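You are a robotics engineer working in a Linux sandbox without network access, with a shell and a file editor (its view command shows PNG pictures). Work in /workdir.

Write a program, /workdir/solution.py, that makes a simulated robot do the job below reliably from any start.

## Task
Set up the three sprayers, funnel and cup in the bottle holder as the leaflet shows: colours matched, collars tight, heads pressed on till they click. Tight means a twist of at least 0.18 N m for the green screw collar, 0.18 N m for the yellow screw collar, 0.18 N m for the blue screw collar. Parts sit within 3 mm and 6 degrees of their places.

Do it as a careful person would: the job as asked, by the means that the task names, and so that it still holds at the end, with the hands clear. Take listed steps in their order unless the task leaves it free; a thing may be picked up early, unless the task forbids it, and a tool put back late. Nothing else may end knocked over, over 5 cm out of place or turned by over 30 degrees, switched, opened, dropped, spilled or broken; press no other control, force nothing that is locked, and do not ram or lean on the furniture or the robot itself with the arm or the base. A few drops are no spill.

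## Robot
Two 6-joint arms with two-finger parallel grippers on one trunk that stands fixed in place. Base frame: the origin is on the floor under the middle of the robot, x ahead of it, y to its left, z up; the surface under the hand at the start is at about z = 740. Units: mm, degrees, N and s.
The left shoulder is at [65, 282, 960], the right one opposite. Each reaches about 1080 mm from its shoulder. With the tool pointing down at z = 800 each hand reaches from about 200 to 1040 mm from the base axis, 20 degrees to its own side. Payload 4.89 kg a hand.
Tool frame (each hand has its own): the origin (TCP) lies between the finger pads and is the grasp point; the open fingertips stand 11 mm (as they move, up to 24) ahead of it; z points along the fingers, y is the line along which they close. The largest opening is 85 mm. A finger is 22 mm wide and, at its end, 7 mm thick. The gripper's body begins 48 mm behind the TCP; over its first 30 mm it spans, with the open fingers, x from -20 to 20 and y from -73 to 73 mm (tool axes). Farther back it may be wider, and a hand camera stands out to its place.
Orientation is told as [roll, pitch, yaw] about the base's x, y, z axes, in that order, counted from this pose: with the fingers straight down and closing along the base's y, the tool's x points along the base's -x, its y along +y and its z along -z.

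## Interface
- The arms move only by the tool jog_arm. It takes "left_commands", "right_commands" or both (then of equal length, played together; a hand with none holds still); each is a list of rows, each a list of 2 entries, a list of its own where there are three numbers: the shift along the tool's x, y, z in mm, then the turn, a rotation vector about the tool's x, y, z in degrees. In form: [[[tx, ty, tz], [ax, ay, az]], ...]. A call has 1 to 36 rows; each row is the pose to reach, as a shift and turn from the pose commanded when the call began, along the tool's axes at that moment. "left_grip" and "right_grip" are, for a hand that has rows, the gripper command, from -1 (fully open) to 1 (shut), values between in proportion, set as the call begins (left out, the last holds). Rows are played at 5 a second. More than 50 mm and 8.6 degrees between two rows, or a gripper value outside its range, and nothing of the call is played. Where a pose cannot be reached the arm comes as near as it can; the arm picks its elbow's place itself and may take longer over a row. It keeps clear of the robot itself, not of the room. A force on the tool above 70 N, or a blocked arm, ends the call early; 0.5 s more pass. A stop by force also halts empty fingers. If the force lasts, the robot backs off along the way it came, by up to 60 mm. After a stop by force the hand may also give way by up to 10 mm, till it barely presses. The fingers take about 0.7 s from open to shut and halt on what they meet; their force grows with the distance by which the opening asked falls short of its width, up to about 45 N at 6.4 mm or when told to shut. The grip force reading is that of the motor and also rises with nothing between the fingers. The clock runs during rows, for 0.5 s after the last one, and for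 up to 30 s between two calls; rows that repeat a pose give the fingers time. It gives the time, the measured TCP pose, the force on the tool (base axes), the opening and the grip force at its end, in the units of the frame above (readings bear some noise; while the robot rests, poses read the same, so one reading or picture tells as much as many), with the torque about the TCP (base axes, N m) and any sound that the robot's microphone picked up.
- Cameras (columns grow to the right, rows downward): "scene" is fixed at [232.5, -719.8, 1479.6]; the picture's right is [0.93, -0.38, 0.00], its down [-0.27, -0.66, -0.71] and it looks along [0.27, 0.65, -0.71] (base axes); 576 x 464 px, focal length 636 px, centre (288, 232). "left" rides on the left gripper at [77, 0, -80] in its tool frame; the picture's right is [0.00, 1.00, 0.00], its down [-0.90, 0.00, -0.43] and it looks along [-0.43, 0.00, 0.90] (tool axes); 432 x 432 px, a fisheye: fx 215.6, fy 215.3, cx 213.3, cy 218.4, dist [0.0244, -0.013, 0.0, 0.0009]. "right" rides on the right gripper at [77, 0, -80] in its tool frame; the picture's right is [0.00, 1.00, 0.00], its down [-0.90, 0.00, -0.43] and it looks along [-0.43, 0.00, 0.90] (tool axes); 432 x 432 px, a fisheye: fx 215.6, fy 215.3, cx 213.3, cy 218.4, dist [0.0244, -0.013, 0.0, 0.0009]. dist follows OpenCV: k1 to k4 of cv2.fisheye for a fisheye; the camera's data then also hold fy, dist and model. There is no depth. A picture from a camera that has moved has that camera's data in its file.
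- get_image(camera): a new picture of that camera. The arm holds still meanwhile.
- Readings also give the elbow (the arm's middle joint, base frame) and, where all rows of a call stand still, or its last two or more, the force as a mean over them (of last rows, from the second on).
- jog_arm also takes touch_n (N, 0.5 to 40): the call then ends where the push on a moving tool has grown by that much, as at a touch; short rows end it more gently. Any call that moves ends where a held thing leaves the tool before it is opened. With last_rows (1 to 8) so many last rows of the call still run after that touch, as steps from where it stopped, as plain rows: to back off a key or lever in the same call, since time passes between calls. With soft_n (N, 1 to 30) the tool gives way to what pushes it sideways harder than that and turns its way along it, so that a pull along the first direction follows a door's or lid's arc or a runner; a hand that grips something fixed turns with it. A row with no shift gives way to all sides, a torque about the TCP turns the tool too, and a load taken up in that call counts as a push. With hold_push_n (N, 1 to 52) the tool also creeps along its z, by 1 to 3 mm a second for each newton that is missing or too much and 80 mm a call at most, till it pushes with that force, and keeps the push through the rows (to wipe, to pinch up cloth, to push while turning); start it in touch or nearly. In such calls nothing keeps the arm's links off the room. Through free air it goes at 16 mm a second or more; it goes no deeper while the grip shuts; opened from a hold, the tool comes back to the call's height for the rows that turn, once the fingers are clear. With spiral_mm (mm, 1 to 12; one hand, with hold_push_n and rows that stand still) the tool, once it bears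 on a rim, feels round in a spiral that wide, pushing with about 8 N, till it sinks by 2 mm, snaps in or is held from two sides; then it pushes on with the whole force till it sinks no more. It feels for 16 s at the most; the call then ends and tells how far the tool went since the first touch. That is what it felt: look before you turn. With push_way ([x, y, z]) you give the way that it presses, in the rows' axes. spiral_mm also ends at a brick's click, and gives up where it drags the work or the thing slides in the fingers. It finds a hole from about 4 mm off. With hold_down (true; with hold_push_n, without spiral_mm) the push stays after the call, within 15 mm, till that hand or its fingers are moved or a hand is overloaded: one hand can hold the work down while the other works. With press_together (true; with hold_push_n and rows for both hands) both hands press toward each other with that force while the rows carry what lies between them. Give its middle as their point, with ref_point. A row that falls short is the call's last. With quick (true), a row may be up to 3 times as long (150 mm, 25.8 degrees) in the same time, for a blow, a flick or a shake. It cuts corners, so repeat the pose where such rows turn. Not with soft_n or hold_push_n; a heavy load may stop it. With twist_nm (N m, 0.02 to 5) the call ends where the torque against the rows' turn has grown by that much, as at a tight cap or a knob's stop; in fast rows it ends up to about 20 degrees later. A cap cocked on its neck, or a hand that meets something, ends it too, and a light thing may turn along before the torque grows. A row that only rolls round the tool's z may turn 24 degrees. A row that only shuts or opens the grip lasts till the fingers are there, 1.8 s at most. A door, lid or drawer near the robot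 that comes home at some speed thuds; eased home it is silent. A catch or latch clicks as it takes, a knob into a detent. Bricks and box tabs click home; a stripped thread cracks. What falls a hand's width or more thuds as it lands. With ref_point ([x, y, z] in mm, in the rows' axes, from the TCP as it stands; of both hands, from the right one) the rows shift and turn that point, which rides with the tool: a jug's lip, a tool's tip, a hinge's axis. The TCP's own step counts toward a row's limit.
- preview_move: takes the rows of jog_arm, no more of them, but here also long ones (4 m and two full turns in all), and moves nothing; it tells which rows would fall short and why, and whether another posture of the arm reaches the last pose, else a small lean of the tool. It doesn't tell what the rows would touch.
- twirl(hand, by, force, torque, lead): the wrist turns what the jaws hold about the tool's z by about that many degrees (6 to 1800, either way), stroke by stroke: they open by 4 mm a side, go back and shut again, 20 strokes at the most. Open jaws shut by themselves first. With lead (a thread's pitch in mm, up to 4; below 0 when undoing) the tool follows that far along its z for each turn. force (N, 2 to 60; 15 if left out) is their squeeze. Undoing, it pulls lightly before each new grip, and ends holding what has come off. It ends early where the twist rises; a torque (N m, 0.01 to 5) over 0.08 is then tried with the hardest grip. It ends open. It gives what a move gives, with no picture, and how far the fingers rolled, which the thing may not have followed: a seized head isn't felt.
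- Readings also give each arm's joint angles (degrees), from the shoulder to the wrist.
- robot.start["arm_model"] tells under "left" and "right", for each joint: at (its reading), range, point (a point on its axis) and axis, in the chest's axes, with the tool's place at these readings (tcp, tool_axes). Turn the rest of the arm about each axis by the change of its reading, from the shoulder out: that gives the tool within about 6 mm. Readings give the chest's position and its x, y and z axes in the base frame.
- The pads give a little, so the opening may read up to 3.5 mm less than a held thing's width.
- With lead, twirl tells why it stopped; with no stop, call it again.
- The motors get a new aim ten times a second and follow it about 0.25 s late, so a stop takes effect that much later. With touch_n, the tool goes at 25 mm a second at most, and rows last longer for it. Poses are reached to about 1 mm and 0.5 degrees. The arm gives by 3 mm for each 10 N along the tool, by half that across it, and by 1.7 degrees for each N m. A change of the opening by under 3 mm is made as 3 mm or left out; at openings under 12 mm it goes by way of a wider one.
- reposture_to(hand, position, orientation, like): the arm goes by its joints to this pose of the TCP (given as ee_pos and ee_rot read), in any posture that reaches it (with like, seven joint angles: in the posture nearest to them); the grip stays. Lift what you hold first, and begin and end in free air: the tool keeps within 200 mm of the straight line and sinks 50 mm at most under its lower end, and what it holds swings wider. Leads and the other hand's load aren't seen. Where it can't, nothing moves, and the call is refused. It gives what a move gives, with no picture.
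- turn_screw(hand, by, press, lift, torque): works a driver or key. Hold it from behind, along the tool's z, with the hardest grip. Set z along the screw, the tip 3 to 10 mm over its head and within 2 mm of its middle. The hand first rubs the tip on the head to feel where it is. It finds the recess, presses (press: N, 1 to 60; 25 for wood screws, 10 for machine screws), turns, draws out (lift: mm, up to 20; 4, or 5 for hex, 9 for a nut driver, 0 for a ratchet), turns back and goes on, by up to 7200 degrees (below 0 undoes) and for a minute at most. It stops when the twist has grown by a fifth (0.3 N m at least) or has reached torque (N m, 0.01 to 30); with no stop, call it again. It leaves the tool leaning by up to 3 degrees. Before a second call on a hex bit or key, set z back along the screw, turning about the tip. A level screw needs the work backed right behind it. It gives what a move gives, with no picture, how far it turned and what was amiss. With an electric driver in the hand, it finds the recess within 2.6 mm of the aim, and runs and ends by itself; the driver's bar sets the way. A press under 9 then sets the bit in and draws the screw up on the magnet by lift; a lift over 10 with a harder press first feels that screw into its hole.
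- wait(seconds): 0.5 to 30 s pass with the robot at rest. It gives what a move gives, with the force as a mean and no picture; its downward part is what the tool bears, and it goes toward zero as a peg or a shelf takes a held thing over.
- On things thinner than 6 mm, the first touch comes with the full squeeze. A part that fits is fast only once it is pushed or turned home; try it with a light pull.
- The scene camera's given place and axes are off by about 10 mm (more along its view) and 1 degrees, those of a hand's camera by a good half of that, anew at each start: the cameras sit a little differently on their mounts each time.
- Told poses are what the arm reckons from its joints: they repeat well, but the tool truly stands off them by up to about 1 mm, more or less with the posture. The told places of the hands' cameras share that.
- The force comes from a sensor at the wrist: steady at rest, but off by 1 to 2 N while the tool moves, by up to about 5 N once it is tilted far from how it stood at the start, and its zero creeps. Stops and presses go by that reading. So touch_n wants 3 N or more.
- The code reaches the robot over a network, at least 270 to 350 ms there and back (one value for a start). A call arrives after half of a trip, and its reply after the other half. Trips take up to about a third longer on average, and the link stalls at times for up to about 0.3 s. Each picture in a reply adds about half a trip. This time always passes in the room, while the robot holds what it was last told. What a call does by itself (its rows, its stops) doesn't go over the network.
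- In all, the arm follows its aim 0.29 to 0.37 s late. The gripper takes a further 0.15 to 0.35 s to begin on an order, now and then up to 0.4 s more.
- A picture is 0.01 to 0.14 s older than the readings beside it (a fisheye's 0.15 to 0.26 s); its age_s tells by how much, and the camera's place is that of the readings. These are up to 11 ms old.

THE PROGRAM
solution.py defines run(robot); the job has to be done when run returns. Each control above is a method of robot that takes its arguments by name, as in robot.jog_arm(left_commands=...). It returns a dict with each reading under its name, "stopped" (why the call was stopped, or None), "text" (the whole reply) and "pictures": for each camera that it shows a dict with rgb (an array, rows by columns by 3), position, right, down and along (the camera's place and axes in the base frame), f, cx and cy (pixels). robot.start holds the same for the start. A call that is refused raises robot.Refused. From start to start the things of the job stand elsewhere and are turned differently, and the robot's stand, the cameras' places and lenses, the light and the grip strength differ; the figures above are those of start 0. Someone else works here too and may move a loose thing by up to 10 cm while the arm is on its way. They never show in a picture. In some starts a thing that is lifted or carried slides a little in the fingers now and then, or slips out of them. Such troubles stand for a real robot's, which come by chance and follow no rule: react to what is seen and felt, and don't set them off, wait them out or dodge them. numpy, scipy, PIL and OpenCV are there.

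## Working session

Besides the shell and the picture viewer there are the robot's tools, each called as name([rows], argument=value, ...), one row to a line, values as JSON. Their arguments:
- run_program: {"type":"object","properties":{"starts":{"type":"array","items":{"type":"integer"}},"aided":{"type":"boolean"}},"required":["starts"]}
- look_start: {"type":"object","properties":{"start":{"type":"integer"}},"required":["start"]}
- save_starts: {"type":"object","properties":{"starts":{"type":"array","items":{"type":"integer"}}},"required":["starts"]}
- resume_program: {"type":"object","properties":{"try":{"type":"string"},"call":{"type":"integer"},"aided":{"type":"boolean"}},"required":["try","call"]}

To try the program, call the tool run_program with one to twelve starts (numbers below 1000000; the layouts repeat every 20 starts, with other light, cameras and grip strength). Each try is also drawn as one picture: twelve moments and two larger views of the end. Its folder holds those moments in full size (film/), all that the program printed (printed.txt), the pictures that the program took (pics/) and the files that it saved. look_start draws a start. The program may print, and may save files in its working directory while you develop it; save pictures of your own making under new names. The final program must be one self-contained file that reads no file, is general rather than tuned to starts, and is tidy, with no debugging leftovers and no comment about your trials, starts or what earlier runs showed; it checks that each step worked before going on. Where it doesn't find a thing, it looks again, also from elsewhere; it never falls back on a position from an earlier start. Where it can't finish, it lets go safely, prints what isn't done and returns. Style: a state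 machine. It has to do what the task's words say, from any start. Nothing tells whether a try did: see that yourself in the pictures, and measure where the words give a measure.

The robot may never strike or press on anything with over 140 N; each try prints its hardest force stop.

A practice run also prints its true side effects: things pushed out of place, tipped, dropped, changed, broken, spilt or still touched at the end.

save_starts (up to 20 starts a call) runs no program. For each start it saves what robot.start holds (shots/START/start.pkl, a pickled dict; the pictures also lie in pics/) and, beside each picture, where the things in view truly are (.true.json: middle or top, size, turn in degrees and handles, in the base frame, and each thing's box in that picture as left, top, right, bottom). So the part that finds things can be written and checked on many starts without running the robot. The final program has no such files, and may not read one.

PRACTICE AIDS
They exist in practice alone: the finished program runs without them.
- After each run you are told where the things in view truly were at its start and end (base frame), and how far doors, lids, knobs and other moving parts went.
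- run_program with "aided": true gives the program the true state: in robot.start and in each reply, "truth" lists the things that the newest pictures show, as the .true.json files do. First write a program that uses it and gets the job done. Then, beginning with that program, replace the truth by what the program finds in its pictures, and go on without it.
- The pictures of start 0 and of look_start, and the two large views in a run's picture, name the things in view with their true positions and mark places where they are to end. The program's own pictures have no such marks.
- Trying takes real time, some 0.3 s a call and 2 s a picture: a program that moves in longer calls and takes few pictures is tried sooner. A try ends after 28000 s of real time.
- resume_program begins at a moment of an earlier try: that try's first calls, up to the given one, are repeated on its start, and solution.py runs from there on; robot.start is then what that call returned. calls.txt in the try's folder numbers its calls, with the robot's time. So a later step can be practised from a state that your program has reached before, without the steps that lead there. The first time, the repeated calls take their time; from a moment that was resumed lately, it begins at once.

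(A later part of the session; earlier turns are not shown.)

View /workdir/v/a.png

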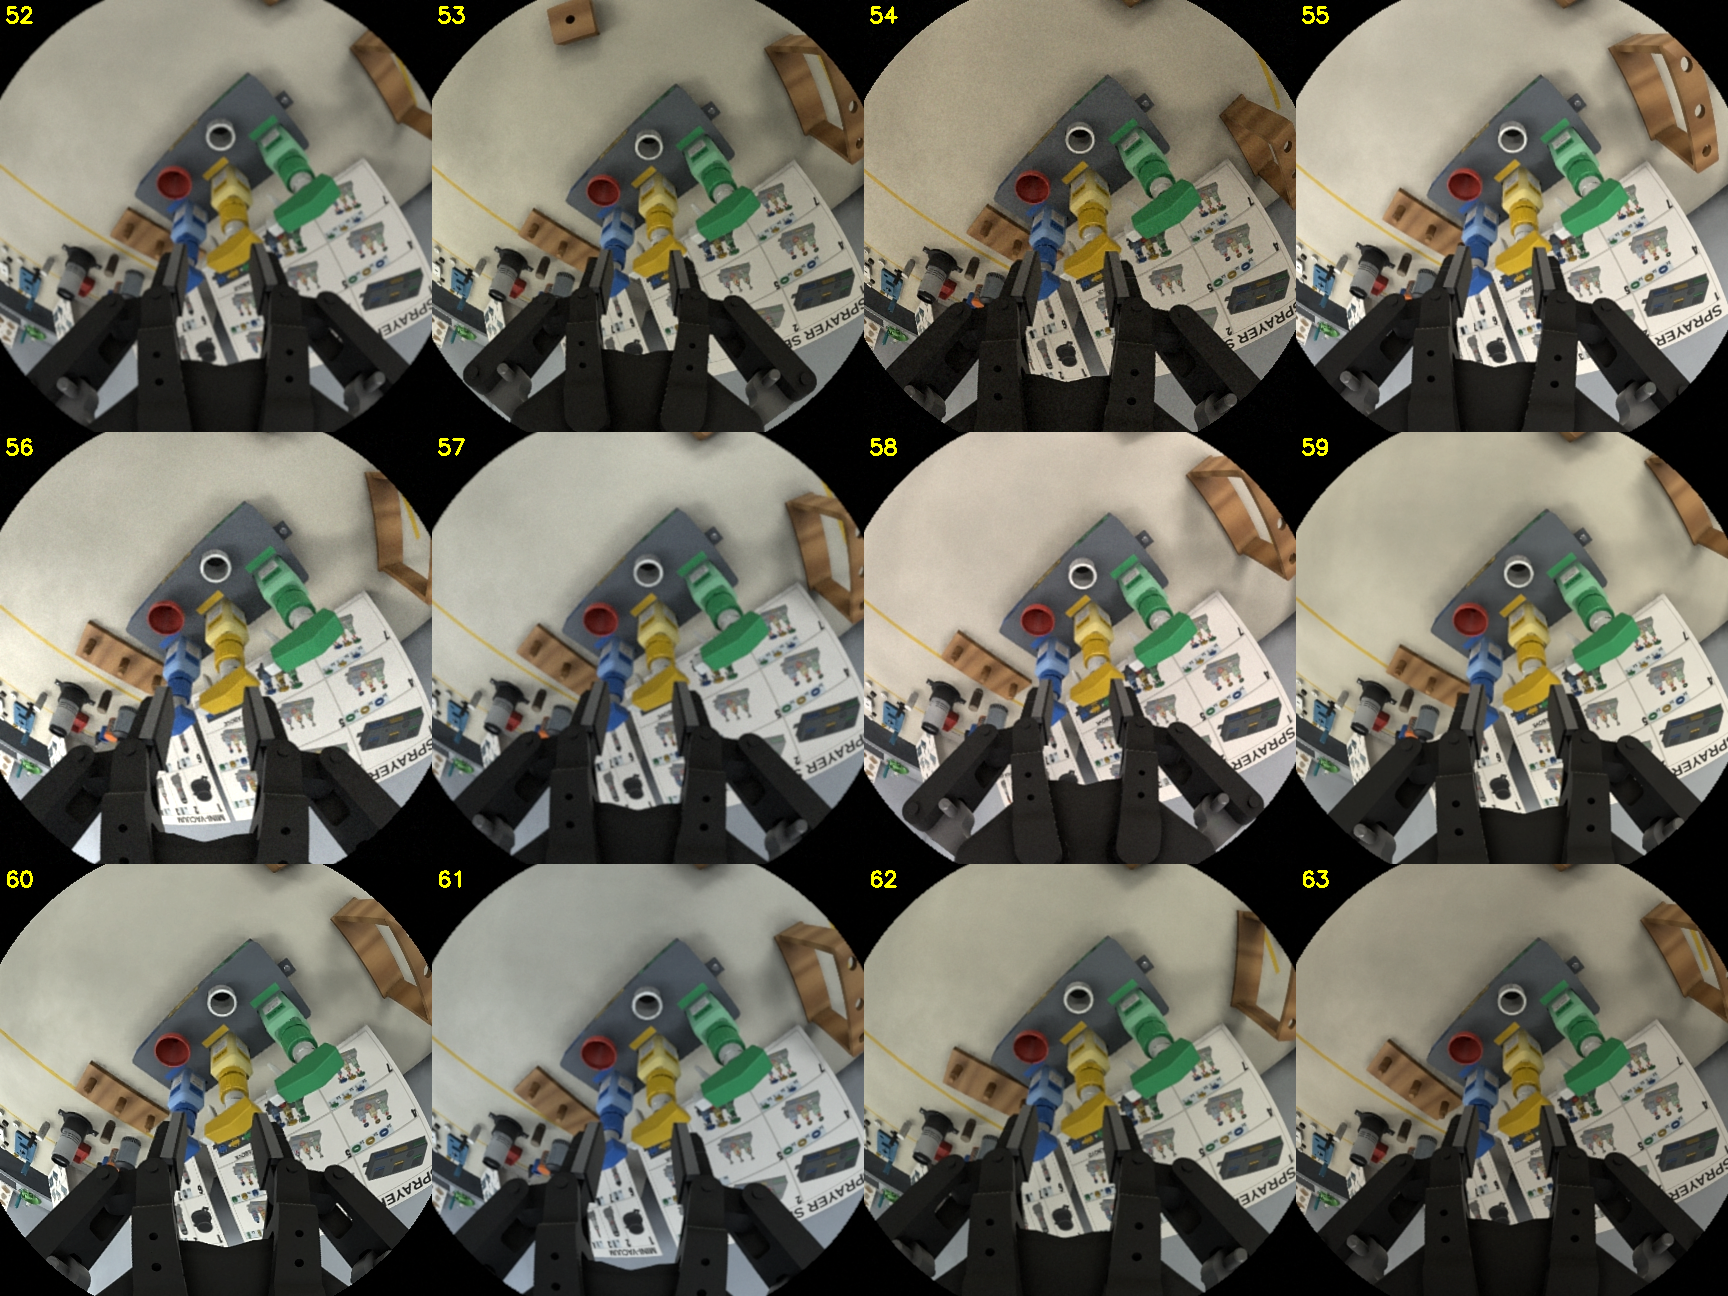

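View /workdir/v/b.png

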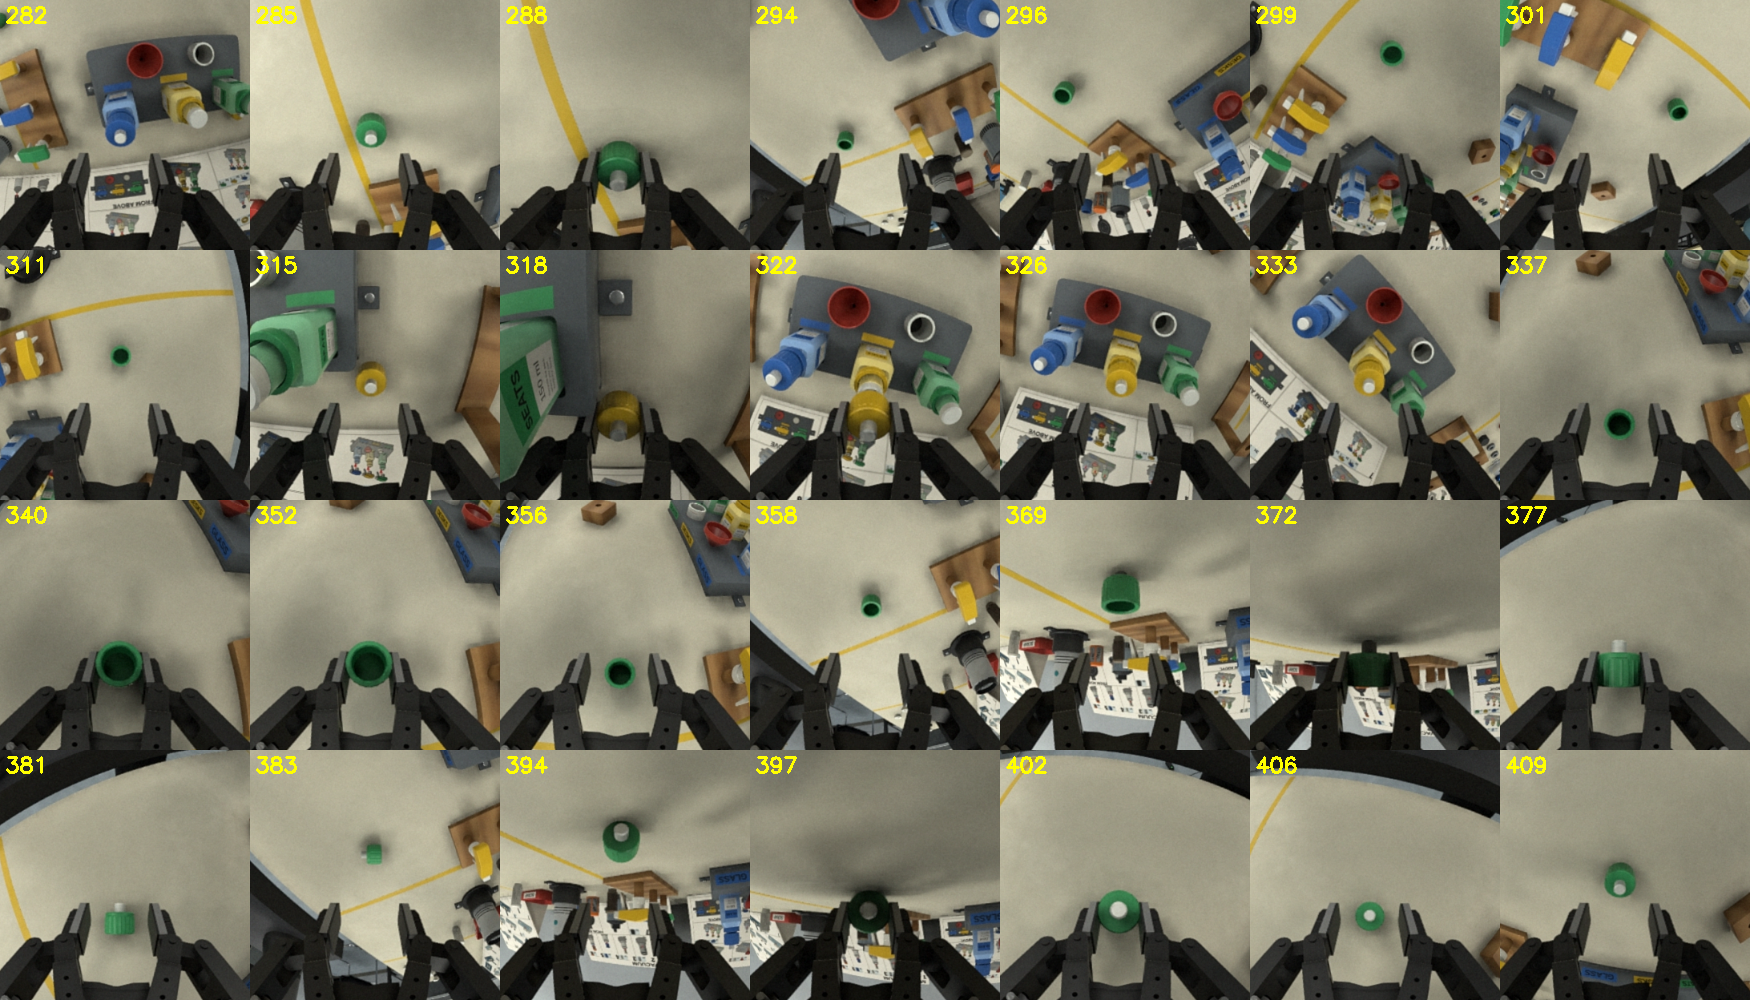

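```bash
cd /workdir; python - <<'E'
import cv2,glob,numpy as np
ims=[]
for n in (409,412,420,422,424,426,429,431,435,439,442,450,452,454,459,462,467,471):
    im=cv2.imread(f'runs/027_start53/pics/{n}_right.png'); im=cv2.resize(np.clip(im*1.4,0,255).astype(np.uint8)[60:372,60:372],(250,250)); cv2.putText(im,str(n),(5,22),0,.7,(0,255,255),2); ims.append(im)
cv2.imwrite('v/b.png',np.vstack([np.hstack(ims[k:k+6]) for k in (0,6,12)]))
E
sed -n '290,312p;355,420p' runs/027_start53/calls.txt | tr '\n' ';'; cat dev/src/50_arms.py
```

```text
290 949.4 s jog_arm;291 953.8 s jog_arm;292 958.5 s jog_arm;293 958.9 s get_image;294 962.8 s jog_arm;295 965.2 s jog_arm;296 965.5 s get_image;297 967.2 s jog_arm;298 970.3 s jog_arm;299 973.9 s jog_arm;300 975.5 s jog_arm;301 979.1 s jog_arm;302 980.6 s jog_arm;303 982.2 s jog_arm;304 986.0 s jog_arm;305 989.1 s jog_arm;306 990.9 s jog_arm;307 991.2 s get_image;308 994.5 s jog_arm;309 996.2 s jog_arm;310 998.1 s jog_arm;311 998.4 s get_image;312 1003.0 s jog_arm;355 1150.5 s get_image;356 1152.9 s jog_arm;357 1154.8 s jog_arm;358 1156.6 s jog_arm;359 1156.9 s get_image;360 1160.2 s jog_arm;361 1165.1 s jog_arm;362 1165.4 s get_image;363 1169.1 s jog_arm;364 1171.2 s jog_arm;365 1171.5 s get_image;366 1173.3 s jog_arm;367 1176.4 s jog_arm;368 1178.4 s jog_arm;369 1180.2 s jog_arm;370 1184.0 s jog_arm;371 1187.6 s jog_arm;372 1187.9 s get_image;373 1191.8 s jog_arm;374 1192.2 s get_image;375 1197.2 s jog_arm;376 1197.5 s get_image;377 1201.6 s jog_arm;378 1202.0 s get_image;379 1224.6 s jog_arm;380 1230.0 s jog_arm;381 1230.3 s get_image;382 1233.6 s jog_arm;383 1234.0 s get_image;384 1238.1 s jog_arm;385 1238.4 s get_image;386 1242.6 s jog_arm;387 1242.9 s get_image;388 1271.2 s jog_arm;389 1276.0 s jog_arm;390 1276.3 s get_image;391 1280.3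 s jog_arm;392 1282.0 s jog_arm;393 1282.4 s get_image;394 1284.1 s jog_arm;395 1287.3 s jog_arm;396 1290.1 s jog_arm;397 1292.1 s jog_arm;398 1293.9 s jog_arm;399 1297.7 s jog_arm;400 1301.5 s jog_arm;401 1301.8 s get_image;402 1305.7 s jog_arm;403 1306.0 s get_image;404 1311.2 s jog_arm;405 1311.5 s get_image;406 1315.8 s jog_arm;407 1316.1 s get_image;408 1322.9 s jog_arm;409 1327.7 s jog_arm;410 1328.0 s get_image;411 1332.2 s jog_arm;412 1334.2 s jog_arm;413 1334.5 s get_image;414 1336.2 s jog_arm;415 1340.3 s jog_arm;416 1342.0 s jog_arm;417 1342.4 s get_image;418 1345.7 s jog_arm;419 1347.5 s jog_arm;420 1349.2 s jog_arm;

# ---------------------------------------------------------------- arms

DOWN = np.diag([-1.0, 1.0, -1.0])
WIDEST = 85.3
JOINT_HOUSING = 68 * unit(np.array([corner for corner in itertools.product((-1, 0, 1), repeat=3) if any(corner)]))


def tool_pose(position, yaw):
    """The pose of a tool that points straight down."""
    return frame(position, turn(yaw * Z) @ DOWN)


def lookout(point, yaw, distance, pitch):
    """The tool pose from which the camera has this point well in view."""
    rotation = turn(yaw * Z) @ turn(pitch * Y) @ DOWN
    return frame(point - rotation @ (CAMERA_MOUNT[:3, 3] + distance * np.array([-0.3, 0, 0.954])), rotation)


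def distance_between(a, b):
    """How far two poses are apart, in mm and in degrees."""
    move = invert(a) @ b
    return np.array([np.linalg.norm(move[:3, 3]), np.linalg.norm(turn_vector(move[:3, :3]))])


class Arm:
    """One arm with its gripper and camera; keeps track of the pose that was last commanded."""

    def __init__(self, robot, side):
        self.robot, self.side, self.camera = robot, side, Camera()
        self.sign = 1 if side == "left" else -1
        self.shoulder = np.array([60.0, 420.0 * self.sign, 960.0])
        self.rest = tool_pose((450, 450 * self.sign, 1100), 0)
        self.barred = []  # poses that it has failed to get to
        self.reply = robot.start
        self.aim = self.pose

    def read(self, name):
        return np.array(self.reply[f"{self.side}_{name}"], float)

    @property
    def pose(self):
        rotation = Rotation.from_euler("xyz", self.read("ee_rot"), degrees=True).as_matrix()
        return frame(self.read("ee_pos"), rotation @ DOWN)

    @property
    def opening(self):
        return float(self.read("opening"))

    def at(self, pose):
        return bool(np.all(distance_between(pose, self.pose) < (4, 2)))

    def wrist(self, position, axis):
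        """For a tool at this position and along this axis: the way its last link points, and the two joints before it."""
        offset = position - 242 * axis - self.shoulder
        out = np.arctan2(offset[1], offset[0]) + self.sign * np.arcsin(134 / max(np.hypot(*offset[:2]), 134))
        side = np.array([-np.sin(out), np.cos(out), 0])
        link = unit(np.cross(axis, side))
        joint = self.shoulder + offset - 100 * link
        return link, joint, joint + 127 * self.sign * side

    def roll(self, pose):
        """The angle of the last joint, from the middle of its range."""
        return -heading(-self.wrist(pose[:3, 3], pose[:3, 2])[0] @ pose[:3, :3] * (1, -1, 1))

    def strain(self, pose):
        """How awkward the pose is for this arm: near 0 if easy, inf if out of reach."""
        forearm = self.wrist(pose[:3, 3], pose[:3, 2])[2] - self.shoulder
        stretch, roll = np.linalg.norm(forearm), self.roll(pose)
        across = -self.sign * (pose[1, 3] - 150 * pose[1, 2])
        if stretch > 808 or np.hypot(*forearm[:2]) < 150 or forearm[0] < 40 or abs(roll) > 165 or across > 270:
            return np.inf
        return (0.1 * (roll / 150) ** 2 + 0.3 * ramp(abs(roll), 145, 165) + 0.3 * ramp(stretch, 700, 808)
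                + 0.3 * ramp(across, -100, 400) + 4 * sum(np.all(distance_between(pose, bar) < (80, 25)) for bar in self.barred))

    def reaches(self, point):
        """Whether the hand can come straight down on this point."""
        return np.isfinite(self.strain(tool_pose(point + 140 * Z, 0)))

    def body(self, pose, opening):
        """Points on the hand and wrist."""
        _, inner, outer = self.wrist(pose[:3, 3], pose[:3, 2])
        return np.vstack([apply(pose, hand_shape(int(opening)).skin)]
                         + [centre + JOINT_HOUSING for centre in (inner, (inner + outer) / 2, outer)])

    def between(self, start, goal, share):
        """A pose on the way from start to goal, along which the last joint turns evenly within its range."""
        position, axis = ((1 - share) * start[:3, column] + share * goal[:3, column] for column in (3, 2))
        axis, roll = unit(axis), (1 - share) * self.roll(start) + share * self.roll(goal)
        x = -turn(-roll * axis) @ self.wrist(position, axis)[0]
        return frame(position, np.column_stack([x, np.cross(axis, x), axis]))

    def jog(self, poses, opening=None, **options):
        """Plays one call of rows; True if the tool got to the last one."""
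        moves = [invert(self.aim) @ pose for pose in poses]
        rows = {f"{self.side}_commands": [[move[:3, 3].tolist(), turn_vector(move[:3, :3]).tolist()] for move in moves]}
        if opening is not None:
            rows[f"{self.side}_grip"] = float(np.clip(1 - 2 * opening / WIDEST, -1, 1))
        self.reply = self.robot.jog_arm(**rows, **options)
        arrived = not self.reply["stopped"] and self.at(poses[-1])
        if not arrived or "hold_push_n" in options:
            self.aim = self.pose
        else:
            free = not options and np.linalg.norm(moves[-1][:3, 3]) > 15
            self.aim = blend(poses[-1], self.pose, 0.6 * free)
        return arrived

    def go(self, *goals, step=40.0, opening=None, **options):
        """Moves through the goals in straight lines; True if the tool got to the last one."""
        poses = []
        for start, goal in zip((self.aim,) + goals, goals):
            count = int(max(distance_between(start, goal) / (step, 6.5))) + 1
            poses += [blend(start, goal, k / count) for k in range(1, count + 1)]
        calls = np.array_split(np.array(poses), -(-len(poses) // 26))
        return all(self.jog(rows, opening, **options) for rows in calls)

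    def grip(self, opening):
        self.jog([self.aim] * 2, opening)

    def push_down(self, force, **options):
        """Bears down with this force where the tool stands."""
        self.jog([self.aim] * 5, hold_push_n=force, push_way=(-self.aim[2, :3]).tolist(), **options)

    def twirl(self, by, **options):
        self.reply = self.robot.twirl(hand=self.side, by=by, **options)
        self.aim = self.pose

    def look(self):
        picture = self.robot.get_image(camera=self.side)["pictures"][self.side]
        return View(picture, self.camera, self.opening)
```

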